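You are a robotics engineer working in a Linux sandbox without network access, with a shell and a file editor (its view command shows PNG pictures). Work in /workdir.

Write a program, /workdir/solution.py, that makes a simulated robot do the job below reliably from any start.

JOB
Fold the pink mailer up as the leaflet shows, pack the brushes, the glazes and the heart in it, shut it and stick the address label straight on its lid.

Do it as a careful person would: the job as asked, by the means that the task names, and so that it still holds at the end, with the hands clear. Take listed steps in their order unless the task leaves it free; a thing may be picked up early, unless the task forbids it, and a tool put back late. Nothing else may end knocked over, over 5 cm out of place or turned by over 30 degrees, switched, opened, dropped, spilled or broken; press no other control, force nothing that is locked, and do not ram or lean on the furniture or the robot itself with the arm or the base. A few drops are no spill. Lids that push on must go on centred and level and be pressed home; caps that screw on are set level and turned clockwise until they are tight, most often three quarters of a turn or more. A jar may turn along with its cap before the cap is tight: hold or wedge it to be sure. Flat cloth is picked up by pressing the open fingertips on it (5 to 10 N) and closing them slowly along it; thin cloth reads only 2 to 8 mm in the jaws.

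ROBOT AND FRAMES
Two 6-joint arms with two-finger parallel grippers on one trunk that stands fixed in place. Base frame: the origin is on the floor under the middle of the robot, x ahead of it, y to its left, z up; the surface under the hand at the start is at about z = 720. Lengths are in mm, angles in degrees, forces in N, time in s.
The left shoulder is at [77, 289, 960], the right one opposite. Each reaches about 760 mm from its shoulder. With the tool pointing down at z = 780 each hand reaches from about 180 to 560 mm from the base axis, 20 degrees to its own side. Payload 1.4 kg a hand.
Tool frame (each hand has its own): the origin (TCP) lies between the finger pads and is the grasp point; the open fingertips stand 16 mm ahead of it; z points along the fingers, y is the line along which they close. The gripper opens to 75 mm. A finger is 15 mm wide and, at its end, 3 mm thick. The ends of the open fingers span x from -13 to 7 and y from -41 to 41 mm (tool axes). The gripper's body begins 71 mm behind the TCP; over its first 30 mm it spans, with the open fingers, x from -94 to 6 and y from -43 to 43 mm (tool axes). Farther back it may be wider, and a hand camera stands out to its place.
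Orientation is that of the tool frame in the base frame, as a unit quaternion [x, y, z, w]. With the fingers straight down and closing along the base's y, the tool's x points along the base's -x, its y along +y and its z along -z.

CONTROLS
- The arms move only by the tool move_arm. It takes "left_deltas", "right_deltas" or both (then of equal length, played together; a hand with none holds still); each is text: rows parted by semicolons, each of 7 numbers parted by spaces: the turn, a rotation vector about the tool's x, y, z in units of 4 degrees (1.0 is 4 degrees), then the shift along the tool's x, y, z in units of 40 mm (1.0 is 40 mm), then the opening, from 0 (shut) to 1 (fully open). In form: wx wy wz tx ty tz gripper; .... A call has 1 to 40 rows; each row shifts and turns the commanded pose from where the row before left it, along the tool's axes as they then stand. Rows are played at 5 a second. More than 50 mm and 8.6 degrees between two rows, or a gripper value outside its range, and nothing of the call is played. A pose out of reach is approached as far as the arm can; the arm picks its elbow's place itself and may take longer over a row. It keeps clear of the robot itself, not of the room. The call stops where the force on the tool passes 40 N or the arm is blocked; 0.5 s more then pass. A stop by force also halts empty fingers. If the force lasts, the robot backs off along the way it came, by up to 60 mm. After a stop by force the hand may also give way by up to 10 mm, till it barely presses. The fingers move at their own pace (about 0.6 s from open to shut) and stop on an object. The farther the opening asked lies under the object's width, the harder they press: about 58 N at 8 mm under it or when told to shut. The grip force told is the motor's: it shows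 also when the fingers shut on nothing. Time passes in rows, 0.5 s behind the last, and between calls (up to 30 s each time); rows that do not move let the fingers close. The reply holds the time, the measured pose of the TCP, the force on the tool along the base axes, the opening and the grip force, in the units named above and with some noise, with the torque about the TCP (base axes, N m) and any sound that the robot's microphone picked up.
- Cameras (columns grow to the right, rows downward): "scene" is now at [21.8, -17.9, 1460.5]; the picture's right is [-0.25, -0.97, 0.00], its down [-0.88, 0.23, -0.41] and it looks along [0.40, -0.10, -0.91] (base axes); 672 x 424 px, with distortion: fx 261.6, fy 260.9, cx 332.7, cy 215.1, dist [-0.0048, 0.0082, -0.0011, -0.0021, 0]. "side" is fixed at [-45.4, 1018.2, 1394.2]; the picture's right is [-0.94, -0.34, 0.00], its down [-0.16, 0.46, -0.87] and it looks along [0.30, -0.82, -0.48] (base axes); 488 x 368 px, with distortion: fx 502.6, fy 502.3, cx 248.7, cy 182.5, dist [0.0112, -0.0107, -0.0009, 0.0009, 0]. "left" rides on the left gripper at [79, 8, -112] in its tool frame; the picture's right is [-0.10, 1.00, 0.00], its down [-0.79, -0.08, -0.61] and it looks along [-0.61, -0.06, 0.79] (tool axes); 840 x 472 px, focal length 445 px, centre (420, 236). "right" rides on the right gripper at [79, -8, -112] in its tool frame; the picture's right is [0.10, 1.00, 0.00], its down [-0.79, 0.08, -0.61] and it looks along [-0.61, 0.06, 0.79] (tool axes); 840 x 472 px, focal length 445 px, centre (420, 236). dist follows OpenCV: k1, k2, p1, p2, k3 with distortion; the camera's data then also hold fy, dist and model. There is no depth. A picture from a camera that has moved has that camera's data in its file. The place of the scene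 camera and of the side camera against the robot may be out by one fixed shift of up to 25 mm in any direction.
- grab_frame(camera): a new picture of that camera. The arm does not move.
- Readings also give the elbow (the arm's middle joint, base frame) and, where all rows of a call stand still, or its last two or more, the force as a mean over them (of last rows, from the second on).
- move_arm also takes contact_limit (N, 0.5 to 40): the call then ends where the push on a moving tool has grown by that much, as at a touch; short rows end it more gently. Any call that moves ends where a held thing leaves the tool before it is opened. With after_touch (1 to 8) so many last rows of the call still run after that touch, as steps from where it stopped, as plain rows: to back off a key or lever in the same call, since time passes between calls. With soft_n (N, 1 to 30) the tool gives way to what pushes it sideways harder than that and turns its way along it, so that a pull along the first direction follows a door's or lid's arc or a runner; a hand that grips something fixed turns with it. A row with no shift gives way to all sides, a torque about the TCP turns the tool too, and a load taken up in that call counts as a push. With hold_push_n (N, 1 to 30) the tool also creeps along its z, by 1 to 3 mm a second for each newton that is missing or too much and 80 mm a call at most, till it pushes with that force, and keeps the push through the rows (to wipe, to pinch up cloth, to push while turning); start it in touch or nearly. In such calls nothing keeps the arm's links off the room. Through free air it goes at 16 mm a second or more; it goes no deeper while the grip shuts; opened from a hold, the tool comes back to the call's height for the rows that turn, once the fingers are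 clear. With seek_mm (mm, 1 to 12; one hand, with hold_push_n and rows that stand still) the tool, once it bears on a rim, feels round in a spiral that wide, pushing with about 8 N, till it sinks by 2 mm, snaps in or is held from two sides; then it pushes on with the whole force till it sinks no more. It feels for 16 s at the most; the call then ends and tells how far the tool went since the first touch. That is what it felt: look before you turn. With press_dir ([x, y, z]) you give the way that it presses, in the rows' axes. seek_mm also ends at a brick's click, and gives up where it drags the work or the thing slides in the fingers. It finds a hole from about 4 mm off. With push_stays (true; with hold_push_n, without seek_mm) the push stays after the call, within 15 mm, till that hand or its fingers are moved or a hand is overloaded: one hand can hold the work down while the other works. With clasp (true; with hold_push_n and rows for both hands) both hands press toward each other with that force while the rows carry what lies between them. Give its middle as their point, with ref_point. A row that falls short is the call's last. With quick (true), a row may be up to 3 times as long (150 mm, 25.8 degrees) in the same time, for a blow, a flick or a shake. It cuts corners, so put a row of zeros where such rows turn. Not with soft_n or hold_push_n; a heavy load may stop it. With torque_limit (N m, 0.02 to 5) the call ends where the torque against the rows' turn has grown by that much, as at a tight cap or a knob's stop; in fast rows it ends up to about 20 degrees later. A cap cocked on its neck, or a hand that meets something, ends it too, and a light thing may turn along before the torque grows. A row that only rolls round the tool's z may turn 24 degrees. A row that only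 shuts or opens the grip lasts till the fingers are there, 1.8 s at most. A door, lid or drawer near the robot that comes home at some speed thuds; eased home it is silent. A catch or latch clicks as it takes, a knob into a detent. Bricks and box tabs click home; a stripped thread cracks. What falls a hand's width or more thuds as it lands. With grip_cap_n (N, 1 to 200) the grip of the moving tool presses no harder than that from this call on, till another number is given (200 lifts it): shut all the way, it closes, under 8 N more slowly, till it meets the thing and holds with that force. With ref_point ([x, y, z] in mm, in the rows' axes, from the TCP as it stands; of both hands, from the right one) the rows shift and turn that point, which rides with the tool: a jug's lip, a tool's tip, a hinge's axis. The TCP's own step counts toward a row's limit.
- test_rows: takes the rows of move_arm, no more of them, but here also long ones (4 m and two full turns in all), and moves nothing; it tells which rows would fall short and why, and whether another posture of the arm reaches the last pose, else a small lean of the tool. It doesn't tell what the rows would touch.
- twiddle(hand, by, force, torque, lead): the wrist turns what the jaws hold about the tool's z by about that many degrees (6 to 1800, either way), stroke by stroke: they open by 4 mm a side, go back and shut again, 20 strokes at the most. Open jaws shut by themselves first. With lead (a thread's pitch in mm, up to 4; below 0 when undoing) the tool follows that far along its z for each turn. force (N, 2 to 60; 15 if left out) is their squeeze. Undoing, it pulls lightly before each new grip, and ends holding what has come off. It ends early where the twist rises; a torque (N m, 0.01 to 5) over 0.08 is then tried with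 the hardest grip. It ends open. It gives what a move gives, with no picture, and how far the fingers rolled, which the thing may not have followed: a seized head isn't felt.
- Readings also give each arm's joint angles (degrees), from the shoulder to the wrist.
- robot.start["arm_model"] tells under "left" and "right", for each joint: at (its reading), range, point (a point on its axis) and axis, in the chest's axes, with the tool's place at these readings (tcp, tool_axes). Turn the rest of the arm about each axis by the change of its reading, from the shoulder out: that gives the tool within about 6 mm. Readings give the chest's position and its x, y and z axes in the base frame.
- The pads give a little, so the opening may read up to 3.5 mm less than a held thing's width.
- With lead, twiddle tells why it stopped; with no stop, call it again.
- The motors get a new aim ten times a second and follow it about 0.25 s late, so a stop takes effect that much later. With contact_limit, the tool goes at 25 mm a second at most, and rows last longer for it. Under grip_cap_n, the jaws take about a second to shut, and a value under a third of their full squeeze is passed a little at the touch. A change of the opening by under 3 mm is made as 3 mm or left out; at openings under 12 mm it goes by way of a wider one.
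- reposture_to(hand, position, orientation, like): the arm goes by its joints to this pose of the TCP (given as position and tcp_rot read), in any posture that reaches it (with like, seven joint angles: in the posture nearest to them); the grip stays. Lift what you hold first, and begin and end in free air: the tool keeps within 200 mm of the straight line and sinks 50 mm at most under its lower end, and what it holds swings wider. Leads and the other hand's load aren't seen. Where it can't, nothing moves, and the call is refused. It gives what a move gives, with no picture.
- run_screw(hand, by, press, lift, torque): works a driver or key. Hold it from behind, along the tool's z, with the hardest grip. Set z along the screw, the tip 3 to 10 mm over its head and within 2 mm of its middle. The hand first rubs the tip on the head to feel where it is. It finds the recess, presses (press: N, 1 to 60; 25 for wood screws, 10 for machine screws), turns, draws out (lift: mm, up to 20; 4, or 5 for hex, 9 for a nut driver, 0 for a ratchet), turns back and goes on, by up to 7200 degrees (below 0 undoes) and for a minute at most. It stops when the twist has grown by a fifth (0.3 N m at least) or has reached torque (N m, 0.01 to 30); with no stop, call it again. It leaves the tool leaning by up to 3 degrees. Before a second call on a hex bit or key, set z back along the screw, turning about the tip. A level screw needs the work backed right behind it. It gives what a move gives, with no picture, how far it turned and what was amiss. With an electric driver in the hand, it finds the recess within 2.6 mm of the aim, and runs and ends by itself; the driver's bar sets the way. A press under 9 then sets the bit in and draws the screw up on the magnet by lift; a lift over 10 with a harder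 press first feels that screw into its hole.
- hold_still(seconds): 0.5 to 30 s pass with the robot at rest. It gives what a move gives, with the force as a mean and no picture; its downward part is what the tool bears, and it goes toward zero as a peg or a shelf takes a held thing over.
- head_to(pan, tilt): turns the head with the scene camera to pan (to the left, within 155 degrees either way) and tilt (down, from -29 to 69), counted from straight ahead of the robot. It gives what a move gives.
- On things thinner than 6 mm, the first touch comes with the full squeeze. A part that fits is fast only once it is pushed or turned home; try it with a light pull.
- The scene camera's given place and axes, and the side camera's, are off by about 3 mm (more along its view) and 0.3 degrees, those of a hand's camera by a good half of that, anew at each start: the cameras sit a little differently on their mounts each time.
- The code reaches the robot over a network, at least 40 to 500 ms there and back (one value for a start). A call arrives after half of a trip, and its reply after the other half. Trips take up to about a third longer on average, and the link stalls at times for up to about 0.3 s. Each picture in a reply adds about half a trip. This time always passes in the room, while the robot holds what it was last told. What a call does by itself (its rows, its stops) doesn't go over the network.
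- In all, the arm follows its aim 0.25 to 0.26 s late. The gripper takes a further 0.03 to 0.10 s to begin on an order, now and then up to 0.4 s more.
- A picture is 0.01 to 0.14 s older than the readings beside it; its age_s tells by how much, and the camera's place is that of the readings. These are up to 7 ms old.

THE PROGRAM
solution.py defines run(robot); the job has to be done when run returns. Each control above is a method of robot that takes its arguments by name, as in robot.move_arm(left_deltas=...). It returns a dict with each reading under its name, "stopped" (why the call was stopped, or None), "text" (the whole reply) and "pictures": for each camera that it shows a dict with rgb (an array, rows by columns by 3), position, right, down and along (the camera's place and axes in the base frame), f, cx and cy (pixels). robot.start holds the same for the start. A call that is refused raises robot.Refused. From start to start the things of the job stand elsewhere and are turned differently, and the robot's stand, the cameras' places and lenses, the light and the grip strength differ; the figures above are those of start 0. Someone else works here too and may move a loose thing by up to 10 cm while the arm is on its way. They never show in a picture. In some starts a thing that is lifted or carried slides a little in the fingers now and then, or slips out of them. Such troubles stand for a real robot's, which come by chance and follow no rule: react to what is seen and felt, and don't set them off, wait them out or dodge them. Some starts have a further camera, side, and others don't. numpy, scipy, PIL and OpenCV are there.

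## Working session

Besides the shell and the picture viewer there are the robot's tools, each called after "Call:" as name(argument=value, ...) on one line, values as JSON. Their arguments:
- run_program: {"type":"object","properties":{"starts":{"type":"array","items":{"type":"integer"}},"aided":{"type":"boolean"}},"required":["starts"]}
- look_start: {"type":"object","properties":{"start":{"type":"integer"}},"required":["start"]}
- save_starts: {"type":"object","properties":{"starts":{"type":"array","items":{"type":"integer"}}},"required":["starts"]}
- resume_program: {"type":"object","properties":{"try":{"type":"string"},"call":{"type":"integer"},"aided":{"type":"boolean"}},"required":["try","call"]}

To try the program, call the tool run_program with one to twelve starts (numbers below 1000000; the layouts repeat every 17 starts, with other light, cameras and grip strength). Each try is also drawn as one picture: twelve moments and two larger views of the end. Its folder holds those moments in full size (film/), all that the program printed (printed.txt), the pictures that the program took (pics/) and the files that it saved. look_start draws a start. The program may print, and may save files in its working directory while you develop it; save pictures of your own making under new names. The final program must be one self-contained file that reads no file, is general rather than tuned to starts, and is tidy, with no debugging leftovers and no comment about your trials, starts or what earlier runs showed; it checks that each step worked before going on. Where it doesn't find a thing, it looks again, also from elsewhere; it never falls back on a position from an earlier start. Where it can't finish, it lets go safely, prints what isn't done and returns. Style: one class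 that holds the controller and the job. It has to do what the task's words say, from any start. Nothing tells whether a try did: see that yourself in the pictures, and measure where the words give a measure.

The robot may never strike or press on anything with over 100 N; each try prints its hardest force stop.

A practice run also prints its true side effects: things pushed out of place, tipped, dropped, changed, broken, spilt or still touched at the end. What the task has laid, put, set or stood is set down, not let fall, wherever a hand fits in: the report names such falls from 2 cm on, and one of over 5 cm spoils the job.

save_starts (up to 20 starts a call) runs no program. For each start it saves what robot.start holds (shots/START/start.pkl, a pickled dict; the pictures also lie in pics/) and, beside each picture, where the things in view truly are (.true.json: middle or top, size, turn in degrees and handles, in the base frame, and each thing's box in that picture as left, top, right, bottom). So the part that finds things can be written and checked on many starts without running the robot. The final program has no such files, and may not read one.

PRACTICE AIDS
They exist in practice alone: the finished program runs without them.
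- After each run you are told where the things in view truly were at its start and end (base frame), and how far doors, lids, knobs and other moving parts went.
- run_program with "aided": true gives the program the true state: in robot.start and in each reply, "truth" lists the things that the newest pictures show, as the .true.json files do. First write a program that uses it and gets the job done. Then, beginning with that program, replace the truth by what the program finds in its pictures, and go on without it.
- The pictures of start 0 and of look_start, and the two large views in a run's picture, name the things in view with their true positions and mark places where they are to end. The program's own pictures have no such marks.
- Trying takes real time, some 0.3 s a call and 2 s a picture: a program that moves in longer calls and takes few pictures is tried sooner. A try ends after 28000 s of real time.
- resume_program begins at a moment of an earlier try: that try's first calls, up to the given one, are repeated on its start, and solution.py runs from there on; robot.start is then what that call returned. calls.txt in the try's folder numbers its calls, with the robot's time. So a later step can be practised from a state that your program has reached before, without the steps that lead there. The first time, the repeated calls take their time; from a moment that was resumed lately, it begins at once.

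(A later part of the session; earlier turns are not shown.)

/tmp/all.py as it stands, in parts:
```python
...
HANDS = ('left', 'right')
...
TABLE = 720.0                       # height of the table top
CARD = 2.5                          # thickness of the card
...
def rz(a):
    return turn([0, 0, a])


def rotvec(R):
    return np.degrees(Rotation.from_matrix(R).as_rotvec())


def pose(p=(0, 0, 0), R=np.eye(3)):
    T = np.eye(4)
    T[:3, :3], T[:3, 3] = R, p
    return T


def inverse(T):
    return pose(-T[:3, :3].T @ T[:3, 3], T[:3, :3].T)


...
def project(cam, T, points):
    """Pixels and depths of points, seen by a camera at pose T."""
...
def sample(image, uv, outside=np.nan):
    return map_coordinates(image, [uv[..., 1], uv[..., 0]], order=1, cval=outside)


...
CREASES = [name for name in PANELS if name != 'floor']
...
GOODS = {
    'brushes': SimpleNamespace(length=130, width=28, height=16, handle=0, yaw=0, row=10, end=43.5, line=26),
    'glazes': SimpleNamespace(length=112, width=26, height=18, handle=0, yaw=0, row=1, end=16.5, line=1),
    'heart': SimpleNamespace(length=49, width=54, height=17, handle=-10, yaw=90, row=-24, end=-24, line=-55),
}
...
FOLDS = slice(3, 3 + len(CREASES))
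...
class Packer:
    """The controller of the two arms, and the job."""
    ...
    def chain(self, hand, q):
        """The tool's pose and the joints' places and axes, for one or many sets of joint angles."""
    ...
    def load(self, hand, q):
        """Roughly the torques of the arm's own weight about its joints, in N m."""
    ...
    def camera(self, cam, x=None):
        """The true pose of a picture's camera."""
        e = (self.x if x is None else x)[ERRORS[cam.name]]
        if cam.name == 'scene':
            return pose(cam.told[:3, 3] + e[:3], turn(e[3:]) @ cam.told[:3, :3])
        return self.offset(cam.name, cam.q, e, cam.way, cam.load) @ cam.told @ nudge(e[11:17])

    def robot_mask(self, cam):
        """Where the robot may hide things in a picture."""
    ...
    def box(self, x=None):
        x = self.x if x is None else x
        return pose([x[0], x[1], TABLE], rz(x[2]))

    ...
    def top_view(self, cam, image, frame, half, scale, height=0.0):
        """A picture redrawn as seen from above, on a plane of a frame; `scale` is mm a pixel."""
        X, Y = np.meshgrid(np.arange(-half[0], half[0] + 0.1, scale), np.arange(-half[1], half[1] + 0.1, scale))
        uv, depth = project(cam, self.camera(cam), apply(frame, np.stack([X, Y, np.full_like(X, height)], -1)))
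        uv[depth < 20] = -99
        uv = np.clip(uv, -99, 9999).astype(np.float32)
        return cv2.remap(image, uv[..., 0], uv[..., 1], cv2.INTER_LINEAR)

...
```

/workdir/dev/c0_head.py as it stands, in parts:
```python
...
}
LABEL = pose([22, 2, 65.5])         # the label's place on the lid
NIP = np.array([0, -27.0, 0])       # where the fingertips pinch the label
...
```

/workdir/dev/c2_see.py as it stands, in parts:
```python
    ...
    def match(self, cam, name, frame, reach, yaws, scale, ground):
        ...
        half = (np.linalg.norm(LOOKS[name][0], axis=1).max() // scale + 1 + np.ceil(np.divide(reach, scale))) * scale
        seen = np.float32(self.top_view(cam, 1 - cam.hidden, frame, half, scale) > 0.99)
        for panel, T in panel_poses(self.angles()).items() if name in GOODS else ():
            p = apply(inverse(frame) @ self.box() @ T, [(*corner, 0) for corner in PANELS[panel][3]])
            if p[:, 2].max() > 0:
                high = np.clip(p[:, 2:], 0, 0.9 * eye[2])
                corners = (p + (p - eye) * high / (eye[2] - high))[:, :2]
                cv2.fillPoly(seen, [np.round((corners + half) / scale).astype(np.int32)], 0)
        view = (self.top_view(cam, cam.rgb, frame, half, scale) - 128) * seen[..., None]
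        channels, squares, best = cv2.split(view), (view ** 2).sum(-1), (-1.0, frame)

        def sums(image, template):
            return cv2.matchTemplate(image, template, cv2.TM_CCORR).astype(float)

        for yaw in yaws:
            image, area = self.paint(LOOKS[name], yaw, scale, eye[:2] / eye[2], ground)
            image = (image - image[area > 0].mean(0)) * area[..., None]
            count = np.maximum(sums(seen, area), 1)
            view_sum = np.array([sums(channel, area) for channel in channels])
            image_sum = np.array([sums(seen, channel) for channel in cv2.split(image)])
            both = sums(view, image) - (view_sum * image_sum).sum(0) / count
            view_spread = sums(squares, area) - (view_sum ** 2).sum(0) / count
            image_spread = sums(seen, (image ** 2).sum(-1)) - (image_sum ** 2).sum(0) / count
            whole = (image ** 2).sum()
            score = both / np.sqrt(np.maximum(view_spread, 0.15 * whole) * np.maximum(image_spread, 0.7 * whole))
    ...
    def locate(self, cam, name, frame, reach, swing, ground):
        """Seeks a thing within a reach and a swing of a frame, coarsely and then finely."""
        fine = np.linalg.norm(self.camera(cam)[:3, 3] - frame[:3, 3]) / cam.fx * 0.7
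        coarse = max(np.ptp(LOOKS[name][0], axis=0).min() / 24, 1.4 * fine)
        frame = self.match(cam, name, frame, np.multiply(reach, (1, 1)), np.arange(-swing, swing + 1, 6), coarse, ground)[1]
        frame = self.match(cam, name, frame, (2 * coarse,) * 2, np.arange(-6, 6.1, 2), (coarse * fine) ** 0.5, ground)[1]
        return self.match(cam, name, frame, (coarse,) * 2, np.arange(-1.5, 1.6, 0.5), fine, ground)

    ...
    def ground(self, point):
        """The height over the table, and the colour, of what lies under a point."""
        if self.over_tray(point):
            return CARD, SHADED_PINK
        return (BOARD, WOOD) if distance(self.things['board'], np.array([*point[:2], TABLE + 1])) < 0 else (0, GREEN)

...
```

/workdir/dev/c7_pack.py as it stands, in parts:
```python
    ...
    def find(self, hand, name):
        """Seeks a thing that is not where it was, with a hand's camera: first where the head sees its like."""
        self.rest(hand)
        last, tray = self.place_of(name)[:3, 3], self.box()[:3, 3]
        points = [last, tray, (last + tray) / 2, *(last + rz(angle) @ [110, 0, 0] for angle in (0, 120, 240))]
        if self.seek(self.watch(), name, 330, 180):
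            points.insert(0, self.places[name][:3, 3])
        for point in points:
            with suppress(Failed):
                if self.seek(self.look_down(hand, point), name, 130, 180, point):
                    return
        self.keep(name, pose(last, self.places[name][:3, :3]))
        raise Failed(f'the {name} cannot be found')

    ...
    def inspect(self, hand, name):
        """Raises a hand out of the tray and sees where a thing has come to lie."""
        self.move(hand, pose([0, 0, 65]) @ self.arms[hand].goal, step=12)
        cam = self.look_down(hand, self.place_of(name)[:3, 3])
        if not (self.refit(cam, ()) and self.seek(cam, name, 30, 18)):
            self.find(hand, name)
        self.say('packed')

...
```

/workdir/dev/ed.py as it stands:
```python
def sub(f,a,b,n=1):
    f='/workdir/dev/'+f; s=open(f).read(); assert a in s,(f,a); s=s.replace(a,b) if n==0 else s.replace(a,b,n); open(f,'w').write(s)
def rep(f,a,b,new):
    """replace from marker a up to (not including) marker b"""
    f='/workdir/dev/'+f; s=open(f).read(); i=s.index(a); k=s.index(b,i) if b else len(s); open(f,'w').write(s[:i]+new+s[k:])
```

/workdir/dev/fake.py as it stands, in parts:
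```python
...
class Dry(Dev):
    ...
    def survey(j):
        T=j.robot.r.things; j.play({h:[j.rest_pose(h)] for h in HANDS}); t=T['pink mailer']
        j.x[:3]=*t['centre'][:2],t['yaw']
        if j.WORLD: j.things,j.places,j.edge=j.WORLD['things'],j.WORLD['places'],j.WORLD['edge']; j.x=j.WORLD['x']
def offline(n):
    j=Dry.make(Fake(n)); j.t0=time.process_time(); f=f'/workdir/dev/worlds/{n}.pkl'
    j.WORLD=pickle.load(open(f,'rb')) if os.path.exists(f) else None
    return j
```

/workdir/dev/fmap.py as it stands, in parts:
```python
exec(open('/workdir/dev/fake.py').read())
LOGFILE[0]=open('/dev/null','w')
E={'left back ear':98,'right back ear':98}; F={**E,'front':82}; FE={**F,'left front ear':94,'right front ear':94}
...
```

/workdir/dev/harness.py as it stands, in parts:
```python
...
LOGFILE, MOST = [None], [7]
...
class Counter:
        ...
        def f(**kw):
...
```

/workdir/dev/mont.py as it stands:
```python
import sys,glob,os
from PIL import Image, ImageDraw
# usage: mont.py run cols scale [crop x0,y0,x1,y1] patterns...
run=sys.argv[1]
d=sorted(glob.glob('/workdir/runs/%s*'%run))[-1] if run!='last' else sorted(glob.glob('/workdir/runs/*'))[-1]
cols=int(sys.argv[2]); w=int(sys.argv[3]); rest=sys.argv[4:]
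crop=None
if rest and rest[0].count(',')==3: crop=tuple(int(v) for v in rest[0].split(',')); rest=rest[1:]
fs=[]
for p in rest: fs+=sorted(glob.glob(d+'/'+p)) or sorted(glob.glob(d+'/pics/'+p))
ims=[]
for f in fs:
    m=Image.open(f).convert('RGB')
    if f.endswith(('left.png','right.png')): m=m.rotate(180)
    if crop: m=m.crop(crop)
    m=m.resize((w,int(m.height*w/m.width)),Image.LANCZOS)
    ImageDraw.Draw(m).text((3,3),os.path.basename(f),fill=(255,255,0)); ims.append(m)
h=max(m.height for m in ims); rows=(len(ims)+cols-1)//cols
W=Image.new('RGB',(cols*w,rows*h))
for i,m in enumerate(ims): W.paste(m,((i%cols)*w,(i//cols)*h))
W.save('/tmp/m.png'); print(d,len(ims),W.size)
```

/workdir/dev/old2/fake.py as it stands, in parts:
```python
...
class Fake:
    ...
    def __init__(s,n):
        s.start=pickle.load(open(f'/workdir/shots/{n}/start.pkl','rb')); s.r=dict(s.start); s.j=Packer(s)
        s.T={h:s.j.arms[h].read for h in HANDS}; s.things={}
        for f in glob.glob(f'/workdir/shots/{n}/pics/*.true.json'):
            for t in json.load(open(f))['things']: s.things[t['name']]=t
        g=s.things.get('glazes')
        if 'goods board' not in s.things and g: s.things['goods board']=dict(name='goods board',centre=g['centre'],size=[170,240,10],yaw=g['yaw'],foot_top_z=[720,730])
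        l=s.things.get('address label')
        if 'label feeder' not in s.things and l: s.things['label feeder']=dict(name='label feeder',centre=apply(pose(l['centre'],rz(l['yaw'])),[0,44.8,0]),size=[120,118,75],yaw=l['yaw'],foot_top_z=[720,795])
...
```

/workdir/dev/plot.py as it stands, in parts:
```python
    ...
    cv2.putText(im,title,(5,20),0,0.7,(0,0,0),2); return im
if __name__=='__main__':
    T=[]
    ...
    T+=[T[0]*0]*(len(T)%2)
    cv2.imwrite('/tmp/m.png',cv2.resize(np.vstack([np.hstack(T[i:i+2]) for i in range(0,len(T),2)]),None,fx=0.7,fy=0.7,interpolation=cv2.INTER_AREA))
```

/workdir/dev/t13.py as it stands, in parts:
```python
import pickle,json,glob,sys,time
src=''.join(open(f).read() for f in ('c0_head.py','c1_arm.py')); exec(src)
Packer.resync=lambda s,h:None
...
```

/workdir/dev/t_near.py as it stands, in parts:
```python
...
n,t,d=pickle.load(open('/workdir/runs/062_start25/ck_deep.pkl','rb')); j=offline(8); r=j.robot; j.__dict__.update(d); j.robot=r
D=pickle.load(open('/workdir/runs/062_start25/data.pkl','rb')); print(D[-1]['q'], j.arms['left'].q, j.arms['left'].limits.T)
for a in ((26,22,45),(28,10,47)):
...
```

```bash
cd /workdir; ls runs/077_start29/pics | grep png | awk -F_ '$1>505 && $1<560' | tr '\n' ' '; python3 dev/mont.py 077_start29 2 640 '509_left.png' '526_left.png' '528_left.png' '530_left.png'; sed -n 60,175p dev/c2_see.py
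```

```text
520_scene.png 522_left.png 548_scene.png 550_left.png 559_left.png         """Replaces one entry of the estimate."""
        self.x[index] = value
        self.P[index, :] = self.P[:, index] = 0
        self.P[index, index] = spread ** 2

    def expect(self, angles, spread):
        for name, angle in angles.items():
            self.assume(FOLDS.start + CREASES.index(name), angle, spread)

    def loosen(self, shift, swing):
        """Allows for the mailer having slid."""
        self.P[BOX, BOX] += np.diag([shift, shift, swing]) ** 2.0

    def silhouette(self, cam, T, poses):
        """The mailer as a camera at T, in the mailer's frame, would see it."""
        mask = np.zeros(cam.light.shape, np.uint8)
        for name, panel in PANELS.items():
            for z in (0.0, CARD):
                uv, depth = project(cam, T, apply(poses[name], [(*p, z) for p in panel[3]]))
                if depth.min() > 10:
                    cv2.fillPoly(mask, [np.round(uv * 8).astype(np.int32)], 1, shift=3)
        return mask.astype(np.float32)

    def outline(self, cam, T, poses):
        """Points of the mailer's outline in a picture: panel, place in the blank, pixel and normal."""
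        mask, found = self.silhouette(cam, T, poses), []
        for k, name in enumerate(PANELS):
            points, normals = RIMS[name]
            eye = apply(inverse(poses[name]), T[:3, 3])
            points = points + [0, 0, CARD / 2 * np.sign(eye[2] - CARD / 2)]
            uv, depth = project(cam, T, apply(poses[name], points))
            along = project(cam, T, apply(poses[name], points + np.cross(normals, [0, 0, 1])))[0] - uv
            out = project(cam, T, apply(poses[name], points + normals))[0] - uv
            n = np.c_[along[:, 1], -along[:, 0]] / (np.linalg.norm(along, axis=1)[:, None] + 1e-9)
            n *= np.sign((n * out).sum(1))[:, None]
            gap = (2 + 3.5 * cam.fx / np.maximum(depth, 30))[:, None]
            keep = ((depth > 30) & (sample(mask, uv + n * gap, 1) < 0.1) & (sample(mask, uv + n * 2 * gap, 1) < 0.1)
                    & (sample(mask, uv - n * 3, 0) > 0.9) & (sample(cam.hidden, uv, 1) < 0.1))
            found.append((np.full(keep.sum(), k), points[keep], uv[keep], n[keep]))
        return [np.concatenate(part) for part in zip(*found)]

    @staticmethod
    def pink_edges(cam, uv, n, reach):
        """Along each normal the nearest step from pink to something that is neither pink nor the robot."""
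        widest = np.ceil(reach.max())
        t = np.arange(-widest - 3, widest + 3.1, 0.5)
        line = uv[:, None] + n[:, None] * t[None, :, None]
        pink, light = sample(cam.pink, line), sample(cam.light, line)
        inner, outer, t = pink[:, :-12], pink[:, 12:], t[6:-6]
        step = (pink * light)[:, 4:-8] - (pink * light)[:, 8:-4]
        good = ((inner > 0.15) & (inner - outer > 0.2) & (outer < 0.12) & (light[:, 12:] > 0.55 * light[:, :-12])
                & (np.abs(t) <= reach[:, None]))
        score = np.where(good, step * (1 - 0.4 * np.abs(t) / reach[:, None]), 0)
        best = np.nan_to_num(score).argmax(1)
        return score[np.arange(len(best)), best] > 4, uv + n * t[best][:, None]

    def track(self, cam, rounds=9):
        """Fits the estimate to the mailer's outline in a picture. Returns False, and leaves it, if that fails."""
        start, prior = np.r_[self.x, np.zeros(6)], np.diag(np.r_[np.zeros(STATES), SHOT_SPREAD] ** 2)
        prior[:STATES, :STATES] = self.P
        x, known = start.copy(), np.linalg.inv(prior)
        for turn_no in range(rounds):
            uv, n, J = self.outline_slopes(cam, x)
            if len(uv) < 12:
                return True
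            doubt = np.sqrt(np.einsum('ij,jk,ik->i', J, prior, J))
            reach = np.clip(2.5 * doubt * 0.62 ** turn_no, 3, 70)
            found, seen = self.pink_edges(cam, uv, n, reach)
            miss = ((seen - uv) * n).sum(1)
            weight = found / (1 + (miss / (0.35 * reach)) ** 2) / np.maximum(1.5, 0.3 * reach) ** 2
            P = np.linalg.inv(known + J.T @ (J * weight[:, None]))
            x += P @ (known @ (start - x) + J.T @ (weight * miss))
        agree = (found & (np.abs(miss) < 2)).mean()
        self.tracked(cam, len(uv), agree, x[:STATES])
        if agree < 0.3:
            return len(uv) < 40
        self.x, self.P = x[:STATES], P[:STATES, :STATES]
        for hand, arm in self.arms.items():
            arm.goal = self.offset(hand, arm.aim) @ self.chain(hand, arm.aim)[0]
        return True

    def outline_slopes(self, cam, x):
        """The outline at an estimate, and how far it moves along its normals with each entry."""
        def view(x):
            return inverse(self.box(x)) @ self.camera(cam, x) @ nudge(x[STATES:])

        T, poses = view(x), panel_poses(self.angles(x))
        panel, points, uv, n = self.outline(cam, T, poses)
        frames = np.array(list(poses.values()))[panel]
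        places = np.einsum('nij,nj->ni', frames[:, :3, :3], points) + frames[:, :3, 3]
        J = np.zeros((len(uv), len(x)))
        for i in np.r_[BOX, ERRORS[cam.name], STATES:len(x)]:
            other = x.copy()
            other[i] += 0.01
            J[:, i] = ((project(cam, view(other), places)[0] - uv) * n).sum(1) / 0.01
        for k, name in enumerate(PANELS):
            while PANELS[name][0] and (panel == k).any():
                parent, point, axis, _ = PANELS[name]
                axis, arm = poses[parent][:3, :3] @ [*axis, 0], places[panel == k] - apply(poses[parent], [*point, 1])
                moved = project(cam, T, places[panel == k] + np.radians(0.1) * np.cross(axis, arm))[0]
                J[panel == k, FOLDS.start + CREASES.index(name)] = ((moved - uv[panel == k]) * n[panel == k]).sum(1) * 10
                name = parent
        return uv, n, J

    def top_view(self, cam, image, frame, half, scale, height=0.0):
        """A picture redrawn as seen from above, on a plane of a frame; `scale` is mm a pixel."""
        X, Y = np.meshgrid(np.arange(-half[0], half[0] + 0.1, scale), np.arange(-half[1], half[1] + 0.1, scale))
        uv, depth = project(cam, self.camera(cam), apply(frame, np.stack([X, Y, np.full_like(X, height)], -1)))
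        uv[depth < 20] = -99
        uv = np.clip(uv, -99, 9999).astype(np.float32)
        return cv2.remap(image, uv[..., 0], uv[..., 1], cv2.INTER_LINEAR)

    @staticmethod
    def votes(cam):
        """1 where a picture shows pink, -1 where it clearly shows something else, 0 where that is open."""
        return np.float32(np.where(cam.pink > 0.17, 1.0, np.where(cam.light > 60, -1.0, 0.0)) * (1 - cam.hidden))Traceback (most recent call last):
  File "/workdir/dev/mont.py", line 18, in <module>
    h=max(m.height for m in ims); rows=(len(ims)+cols-1)//cols
ValueError: max() iterable argument is empty
```

```bash
cd /workdir/dev; cat > gsee.py <<'EOF'
"""offline check of seek on stored hand pictures"""
exec(open('/workdir/dev/fake.py').read())
LOGFILE[0]=open('/dev/null','w')
def cases(run):
    n=int(run.split('start')[1])%17; j=offline(n); W=pickle.load(open(run+'/world.pkl','rb')); j.things,j.places,j.edge=W['things'],W['places'],W['edge']
    for d in pickle.load(open(run+'/data.pkl','rb')):
        c=d['cam']
        if c['name']=='scene' or d['x'][FOLDS][CREASES.index('flap')]<50 or d['x'][FOLDS][CREASES.index('lid')]>20: continue
        j.x,j.P=d['x'],d['P']
        for h in HANDS: j.arms[h].q=d['q'][h]; j.arms[h].opening=d['o'][h]; j.arms[h].read=j.chain(h,d['q'][h])[0]
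        raw=cv2.imdecode(d['png'],1); rgb=cv2.GaussianBlur(raw.astype(np.float32),(0,0),0.8); light=rgb.mean(-1)
        cam=SimpleNamespace(**c,raw=raw,rgb=rgb,light=light,pink=(rgb[...,0]+rgb[...,2]-2*rgb[...,1])/(light+8)); cam.hidden=j.robot_mask(cam)
        m=d['truth']['pink mailer']; G=j.box()@inverse(pose([*m['centre'][:2],720],rz(m['yaw'])))
        for name in GOODS:
            t=d['truth'].get(name)
            if not t or t['tilt']>8: continue
            T=G@pose([*t['centre'][:2],t['foot_top_z'][1]],rz(t['yaw']-90*(name=='heart')))
            uv,dep=project(cam,j.camera(cam),T[:3,3])
            if 60<dep<330 and 250<uv[0]<590 and 100<uv[1]<372 and sample(cam.hidden,uv[None])[0]<0.5: yield j,cam,name,T,d['tag']
if __name__=='__main__':
    ims=[]
    for run in sys.argv[2:]:
        k=0
        for j,cam,name,T,tag in cases(run):
            if name!=sys.argv[1]: continue
            k+=1
            if k>4: break
            v=j.top_view(cam,cam.raw,T,(90,65),0.6)[::-1].copy(); cv2.putText(v,'%s %d'%(run[-2:],tag),(3,14),0,0.5,(255,255,0)); ims.append(v)
    ims+=[0*ims[0]]*(-len(ims)%4)
    cv2.imwrite('/tmp/m.png',np.vstack([np.hstack(ims[i:i+4]) for i in range(0,len(ims),4)])[...,::-1])
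EOF
python3 gsee.py brushes ../runs/077_start{29,31,33,32}
```

```text
(no output)
```

View /tmp/m.png

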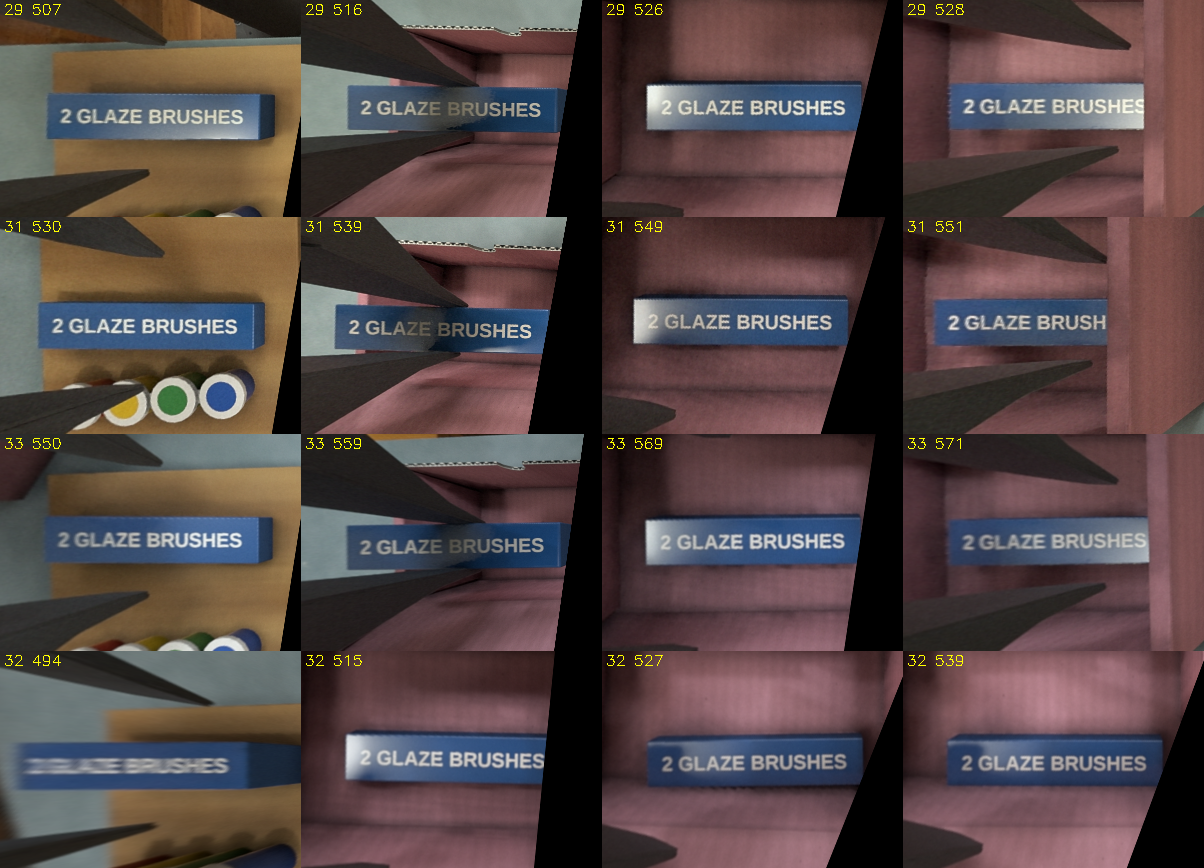

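```bash
cd /workdir/dev; cat > /tmp/p4.py <<'EOF'
from ed import *
sub('c2_see.py','''        view = (self.top_view(cam, cam.rgb, frame, half, scale) - 128) * seen[..., None]
        channels, squares, best = cv2.split(view), (view ** 2).sum(-1), (-1.0, frame)

        def sums(image, template):
            return cv2.matchTemplate(image, template, cv2.TM_CCORR).astype(float)

''','''
        def shades(rgb):
            """The box of brushes is glossy, so only its hue counts."""
            return 128 * (rgb + 8) / (rgb.mean(-1, keepdims=True) + 8) if name == 'brushes' else rgb

        def sums(image, template):
            return cv2.matchTemplate(image, template, cv2.TM_CCORR).astype(float)

        view = (shades(self.top_view(cam, cam.rgb, frame, half, scale)) - 128) * seen[..., None]
        channels, squares, best = cv2.split(view), (view ** 2).sum(-1), (-1.0, frame)
''')
sub('c2_see.py','''            image = (image - image[area > 0].mean(0)) * area[..., None]''','''            image = (shades(image) - shades(image)[area > 0].mean(0)) * area[..., None]''')
EOF
PYTHONPATH=. python3 /tmp/p4.py; cat > gtest.py <<'EOF'
src=open('/workdir/dev/gsee.py').read().split("if __name__")[0]; exec(src)
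for run in sys.argv[1:]:
    out={n:[] for n in GOODS}
    for j,cam,name,T,tag in cases(run):
        if len(out[name])>6: continue
        h,c=j.ground(T[:3,3])
        if abs(T[2,3]-TABLE-h-GOODS[name].height)>4: continue
        s,F=Packer.locate(j,cam,name,T@pose([6,-5,0],rz(4)),35,18,c); d=inverse(T)@F
        out[name].append('%d%s:%.2f(%d,%d,%d)'%(tag,'T' if h==CARD else '',s,d[0,3],d[1,3],rotvec(d[:3,:3])[2]))
    print(run[-2:],*['%s %s'%(n[0],' '.join(v)) for n,v in out.items() if v],sep='\n   ')
EOF
python3 gtest.py ../runs/077_start{29,31,33,35,32,37,39,40} ../runs/074_start35
```

```text
29
   b 507:0.86(0,-5,0) 526T:0.84(0,0,0) 528T:0.87(1,0,0) 530T:0.86(0,1,0) 549T:0.83(0,0,0) 551T:0.86(1,0,0) 553T:0.86(0,1,0)
   g 507:0.81(0,-5,0)
31
   b 530:0.87(-5,-1,0) 549T:0.84(-8,1,0) 551T:0.80(-7,1,0) 553T:0.80(-7,1,0) 573T:0.83(-6,1,0) 575T:0.87(-1,1,0) 577T:0.87(-1,2,0)
   g 528:0.77(-3,0,-1) 530:0.75(-3,0,0)
33
   b 550:0.89(0,0,0) 569T:0.83(28,0,1) 571T:0.89(1,0,1) 573T:0.89(0,0,1) 590T:0.84(28,0,0) 592T:0.90(1,0,0) 594T:0.89(1,0,0)
35
   b 521:0.87(0,-2,0) 540T:0.84(26,0,0) 542T:0.90(1,1,0) 544T:0.90(0,1,0) 562T:0.83(25,1,0) 564T:0.90(1,0,0) 566T:0.90(0,0,0)
   g 521:0.82(-1,-1,0)
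32
   b 494:0.83(-13,-4,0) 515T:0.86(1,0,-1) 527T:0.85(0,-2,1) 539T:0.72(-1,-3,0) 562T:0.73(0,0,0) 574T:0.55(0,-1,0) 584T:0.47(0,1,3)
   g 494:0.54(-13,-7,0) 542:0.81(-3,-6,0) 562T:0.71(28,0,0) 574T:0.80(1,0,0) 584T:0.70(0,2,0) 594T:0.83(0,1,0) 597T:0.71(0,0,0)
   h 542:0.89(7,-1,0) 576:0.92(3,0,0) 594T:0.68(0,1,0) 597T:0.53(0,0,-6)
37
   b 510:0.92(2,0,0) 527:0.91(2,3,0) 547T:0.88(0,-2,0) 559T:0.82(2,4,3) 571T:0.76(2,1,0) 610T:0.79(1,-3,0) 620T:0.57(0,1,0)
   g 510:0.88(3,0,0) 573:0.90(8,2,0) 590:0.83(0,4,0) 610T:0.90(1,-2,0) 620T:0.84(0,0,0) 632T:0.24(16,22,-20) 642T:0.85(0,-1,0)
   h 622:0.91(0,8,0) 642T:0.50(-38,-49,3) 646T:0.53(0,2,1) 648T:0.69(0,0,-6) 667T:0.52(-4,-1,3) 671T:0.54(-3,-1,0) 683T:0.56(-3,-1,0)
39
   b 517:0.84(4,0,0) 519:0.91(4,0,0) 539T:0.84(0,0,0) 551T:0.83(0,0,0) 591T:0.70(-1,0,0) 603T:0.62(0,0,0) 634T:0.14(19,-8,2)
   g 517:0.66(3,-1,0) 554:0.73(5,6,0) 572:0.73(4,2,0) 591T:0.82(-1,0,0) 603T:0.81(-1,-1,0) 634T:0.31(-4,2,4) 644T:0.86(0,-2,0)
   h 554:0.80(-5,6,3) 572:0.80(-1,3,0) 606:0.63(2,0,0) 624:0.92(-2,2,0) 644T:0.69(-1,-1,-2)
40
   b 568:0.92(-3,5,0) 587T:0.84(-1,0,0) 589T:0.90(0,2,0) 591T:0.88(0,2,0) 609T:0.84(0,1,0) 621T:0.79(-1,-2,0) 642T:0.70(0,0,0)
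   g 624:0.85(1,-4,0) 642T:0.88(0,0,0) 654T:0.84(0,-1,0) 682T:0.63(0,1,0) 692T:0.80(-2,0,0)
   h 624:0.91(4,3,1) 656:0.97(2,0,0) 673:0.87(2,0,0) 692T:0.74(0,1,0)
35
   b 641:0.90(-1,-3,0) 661T:0.84(0,0,0) 665T:0.85(1,0,0) 669T:0.83(1,0,0) 673T:0.83(0,0,0) 708T:0.81(-1,0,0) 737T:0.33(1,2,-1)
   g 641:0.83(-2,-3,0) 657:0.82(-2,-2,0) 682:0.80(-2,-3,0) 708T:0.81(1,0,0) 737T:0.59(1,0,0) 747T:0.64(2,0,0)
   h 682:0.94(4,-2,0) 711:0.88(-1,4,0) 728:0.94(-2,3,0)
```

```bash
cd /workdir; sed -i 's/cam = self.look_down(hand, self.place_of(name)\[:3, 3\])/cam = self.look_down(hand, self.place_of(name)[:3, 3], OVERVIEW)/; s/if self.seek(self.look_down(hand, point), name, 130, 180, point):/if self.seek(self.look_down(hand, point, OVERVIEW), name, 130, 180, point):/' dev/c7_pack.py; python3 - <<'EOF'
import sys; sys.path.insert(0,'/workdir/dev')
from ed import *
sub('c0_head.py',"LABEL = pose(","OVERVIEW = (270, 310, 380)          # from how far a hand's camera sees the whole tray\nLABEL = pose(")
EOF
grep -A60 "MARK packing_the_glazes" runs/077_start37/log.txt | sed 's/F89 B89.*lw8. rw8.//' | cut -c1-210 | head -75
```

```text
MARK packing_the_glazes call 620 time 1640 cpu 157
  rehearsed lid left [439.2 -11.5 -86.1] 1.91 False
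  seek left heart 0.92 [-9.   5.8  1.5]
#628 t1662 gripped l miss[-1.2  2.3 -0.3] F[ 0 -2  1] o55 | 
  track left 200 0.60 moved [-0.2  0.6  0. ]
#632 t1676 carried l miss[-3.4 -4.8  0. ] F[-2 -2  0] o55 | 
#637 t1684 set l miss[-0.3  0.3 -2.3] F[-4 -3  4] o55 | lt91
  track left 103 1.00 moved [-1.6 -3.7  0.3]
  seek left heart 0.36 [  0.    0.6 -10.5]
  track scene 518 0.88 moved [ 2.4  2.  -0.4]
#644 t1701 watched | box[452, -9, 721] y-86 t0  | off [-12.2  -3.5  -0.2] lfe-4 lbe-4 bru [-3.  43.3 11. ] y0 t0; gla [-5.9 16.4 12. ] y0 t0; hea [ -0.9 -27.   11. ] y179 t0
  seek scene heart 0.83 [-3.3  2.3  4. ]
  seek left heart 0.56 [ -26.4 -100.4   -9.5]
#646 t1711 packed | box[452, -9, 721] y-86 t0  | off [-12.2  -3.5  -0.2] lfe-4 lbe-4 bru [-3.  43.3 11. ] y0 t0; gla [-5.9 16.4 12. ] y0 t0; hea [ -0.9 -27.   11. ] y179 t0
#646 t1711 STEP packing the heart | box[452, -9, 721] y-86 t0  | off [-12.2  -3.5  -0.2] lfe-4 lbe-4 bru [-3.  43.3 11. ] y0 t0; gla [-5.9 16.4 12. ] y0 t0; hea [ -0.9 -27.   11. ] y179 t0
  rehearsed lid right [439.8 -12.5 -86.2] -9.00 False
  rehearsed lid left [439.8 -12.5 -86.2] -9.00 False
  rehearsed lid right [415.9 -46.9 -88.6] -9.00 False
  rehearsed lid left [415.9 -46.9 -88.6] -9.00 False
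  rehearsed lid right [403.5   9.9 -87.7] -9.00 False
  rehearsed lid left [403.5   9.9 -87.7] -9.00 False
  rehearsed lid right [415.8 -12.  -98.2] -9.00 False
  rehearsed lid left [406.  -27.5 -98.6] 0.11 True
  rehearsed lid left [434.   15.2 -87.9] -9.00 False
  rehearsed lid right [ 425.8 -105.6  -89.5] -9.00 False
  rehearsed lid left [ 425.8 -105.6  -89.5] -9.00 False
  rehearsed lid right [441.6  14.1 -85.2] -9.00 False
  rehearsed lid right [422.4  76.1 -90.3] -9.00 False
  rehearsed lid left [408.1  92.9 -88.9] -9.00 False
  rehearsed lid left [ 425.    44.3 -102.1] -9.00 False
  rehearsed lid right [407.4 -64.6 -75.1] -9.00 False
  rehearsed lid left [ 388.  -122.   -91.2] -9.00 False
  rehearsed lid right [ 387.3 -135.6  -85.5] -9.00 False
  rehearsed lid right [ 406.4 -114.1 -104.7] -9.00 False
  track left 99 0.84 moved [0.2 0.6 0.5]
#652 t1749 pinched l miss[-1.7 -2.7 -4.5] F[ 0 -1  1] o2 | box[451, -9, 722] y-86 t0 rfe89
#657 t1756 dragged l miss[-1.8 -0.9 -0.2] F[ 0  0 -2] o2 | box[417, -25, 725] y-98 t0
  track scene 518 0.91 moved [ 0.3 -1.  -0.6]
#661 t1765 watched | box[417, -25, 721] y-98 t0  | off [-10.6  -2.9  -0.7] lfe-4 lbe-4 rbe-4 bru [-3. 43. 11.] y0 t0; gla [-6.3 16.3 12. ] y0 t0; hea [ -1.5 -25.5  11. ] y179 t0
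  seek left heart 0.23 [-30.3  11.8 -22.5]
  track scene 515 0.91 moved [-0.  -0.1 -0.1]
#665 t1785 watched | box[417, -25, 721] y-98 t0  | off [-10.6  -3.   -0.8] lfe-5 lbe-4 rbe-4 bru [-3. 43. 11.] y0 t0; gla [-6.3 16.3 12. ] y0 t0; hea [ -1.5 -25.5  11. ] y179 t0
  seek scene heart 0.83 [46.  90.2  5. ]
  seek left heart 0.51 [ -7.3   4.1 137. ]
  seek left heart 0.50 [ 13.6 -63.3 -79.5]
  seek left heart 0.56 [-37.8  66.2  43.5]
  TROUBLE packing the heart the heart had moved until_done:2281 perform:1225 pack:2068 fetch:2051 pick:2011
  track scene 519 0.91 moved [-0.1  0.  -0.1]
#677 t1821 watched | box[417, -25, 721] y-98 t0  | off [-10.7  -3.   -0.9] lfe-5 lbe-4 rbe-5 bru [-3. 43. 11.] y0 t0; gla [-6.3 16.3 12. ] y0 t0; hea [ -1.5 -25.5  11. ] y179 t0
#677 t1821 STEP packing the heart | box[417, -25, 721] y-98 t0  | off [-10.7  -3.   -0.9] lfe-5 lbe-4 rbe-5 bru [-3. 43. 11.] y0 t0; gla [-6.3 16.3 12. ] y0 t0; hea [ -1.5 -25.5  11. ] y179 t0
  rehearsed lid left [406.3 -28.  -98.9] 2.01 False
  seek left heart 0.40 [-34.9  10.8  -5. ]
  track scene 524 0.91 moved [-0.  -0.   0.1]
#681 t1836 watched | box[417, -25, 721] y-98 t0  | off [-10.7  -3.   -0.7] lfe-5 lbe-5 rbe-5 bru [-3. 43. 11.] y0 t0; gla [-6.3 16.3 12. ] y0 t0; hea [ -1.5 -25.5  11. ] y179 t0
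  seek scene heart 0.83 [ 37.7 -65.9 -43.5]
  seek left heart 0.54 [ -7.1   3.3 136.5]
  seek left heart 0.69 [ -9.4   6.9 104.5]
  TROUBLE packing the heart the heart had moved until_done:2281 perform:1225 pack:2068 fetch:2051 pick:2011
  track scene 524 0.91 moved [ 0.1 -0.2  0. ]
#691 t1864 watched | box[417, -25, 721] y-98 t0  | off [-10.6  -3.1  -0.7] lfe-5 lbe-5 rbe-6 bru [-3. 43. 11.] y0 t0; gla [-6.3 16.3 12. ] y0 t0; hea [ -1.5 -25.5  11. ] y179 t0
#691 t1864 STEP packing the heart | box[417, -25, 721] y-98 t0  | off [-10.6  -3.1  -0.7] lfe-5 lbe-5 rbe-6 bru [-3. 43. 11.] y0 t0; gla [-6.3 16.3 12. ] y0 t0; hea [ -1.5 -25.5  11. ] y179 t0
```

```bash
cd /workdir/dev; sed -i 's/if k>4: break/if k>12: break/' gsee.py; python3 gsee.py heart ../runs/077_start{37,32,40}; cd ..; grep -A22 "MARK packing_the_heart" runs/077_start37/log.txt | sed 's/F89 B89.*lw8. rw8.//' | cut -c1-190;  grep -A32 "MARK packing_the_heart" runs/077_start39/log.txt | sed 's/F89 B89.*lw8. rw8.//' | cut -c1-190
```

```text
MARK packing_the_heart call 724 time 1957 cpu 229
  label plan [19.7  0.2 73.3 36.6] [72.2 -1.2 -7.9]
  rehearsed lid left [415.3  67.2 -64.6] 0.99 False
  track left 199 0.08 moved [-0.8 -0.6  0.5]
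  TROUBLE bending the lid by 80 degrees the mailer is not where it was until_done:2281 perform:1225 shut_lid:1895 approach:1239
MARK packing_the_heart call 644 time 1563 cpu 160
  label plan [-1.6 -0.  35.6 43.1] [157.5  18.3 -12. ]
  rehearsed lid left [415.9 -46.3 -90.3] 1.09 False
  track left 222 0.76 moved [ 1.1 -0.5 -0.1]
#654 t1594 holds r miss[ 1.  -0.3 -1.4] F[ 0 -1 12] o0 | 
#656 t1598 shut 120 80 l miss[-0.8  1.1  1.1] F[1 3 1] o75 | 
#657 t1600 shut 101 80 l miss[-1.1  4.3 -2.1] F[2 4 0] o75 | B90 L-15
#658 t1602 shut 82 80 l miss[-0.1  1.3 -1. ] F[2 4 1] o75 | B91 L4
#659 t1603 shut 64 80 l miss[0.9 7.1 0.8] F[-2 -2  0] o75 | L18
#660 t1605 shut 50 80 l miss[ 2.4 22.3  7. ] F[0 3 4] o75 | L20 rt91 ri88
#663 t1608 shut 38 80 l miss[ 4.7 13.3  7.4] F[-2  2  6] o75 | box[402, -47, 721] y-80 t0 L22 rt95 ri85 rw74
#666 t1611 shut 38 88 l miss[ 5.9 12.5  9.1] F[-4 -1  9] o60 | box[395, -50, 722] y-79 t0 L12 T103 rt94
#669 t1614 shut 38 101 l miss[6.5 8.7 5.6] F[-3 -2 10] o59 | box[398, -50, 721] y-81 t0 L18 T105
#672 t1618 shut 37 113 l miss[ 6.1 10.1  4.4] F[2 4 0] o56 | box[399, -49, 722] y-81 t0 L22 T112 rw77
#675 t1621 shut 36 124 l miss[ 4.8 11.4  7.9] F[ 1  5 -2] o55 | box[397, -48, 723] y-80 t1 F88 T122 rt95 rw76
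#676 t1623 shut 28 123 l miss[ 3.3 16.4 21. ] F[0 5 2] o54 | box[392, -47, 723] y-78 t2 F87 B92 T132
#677 t1624 shut 21 118 l miss[ 1.9 21.5 31.1] F[-1  5  5] o53 | box[384, -47, 722] y-75 t0 F89 B91 T141 ri84
#678 t1626 shut 19 98 l miss[ 7.5 15.4 19.1] F[-4  1  5] o61 | box[388, -51, 722] y-77 t0 L21 T100 ri85 rw75
#679 t1628 shut 16 98 l miss[ 6.2 25.4 20.6] F[-5  2  7] o64 | box[384, -53, 722] y-76 t0 L11 T101 rt94
#680 t1630 shut 8 98 l miss[ 6.  32.1 31.2] F[-6  1 10] o62 | box[385, -53, 722] y-76 t0 L10 T103
#681 t1632 shut 1 98 l miss[ 6.1 33.1 38.5] F[-5  1 17] o64 | box[386, -53, 721] y-77 t0 L11 T97
#682 t1633 pressed l miss[ 0.6 29.1 29.1] F[-6 -2 25] o64 | L12 T90
  !686 ['stopped in row 3 (left hand): the held thing left the tool; the commanded pose is now the measured one']
  realign left [-1.5 -8.5 -6.5]
  realign left [-3.6 -6.5 -7.6]
  track left 216 0.01 moved [-1.1  0.   0.3]
  gauge lid expected 90 likely [46. 62.] range 77978
  gauge flap expected 89 likely [60. 68.] range 6599
  track left 219 0.08 moved [-3.7 -1.5 -4.9]
  gauge lid expected 58 likely [58. 66.] range 85969
  gauge flap expected 64 likely [60. 68.] range 6599
  track right 230 0.03 moved [-2.  -1.1 -0. ]
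  gauge lid expected 58 likely [58. 66.] range 55176
```

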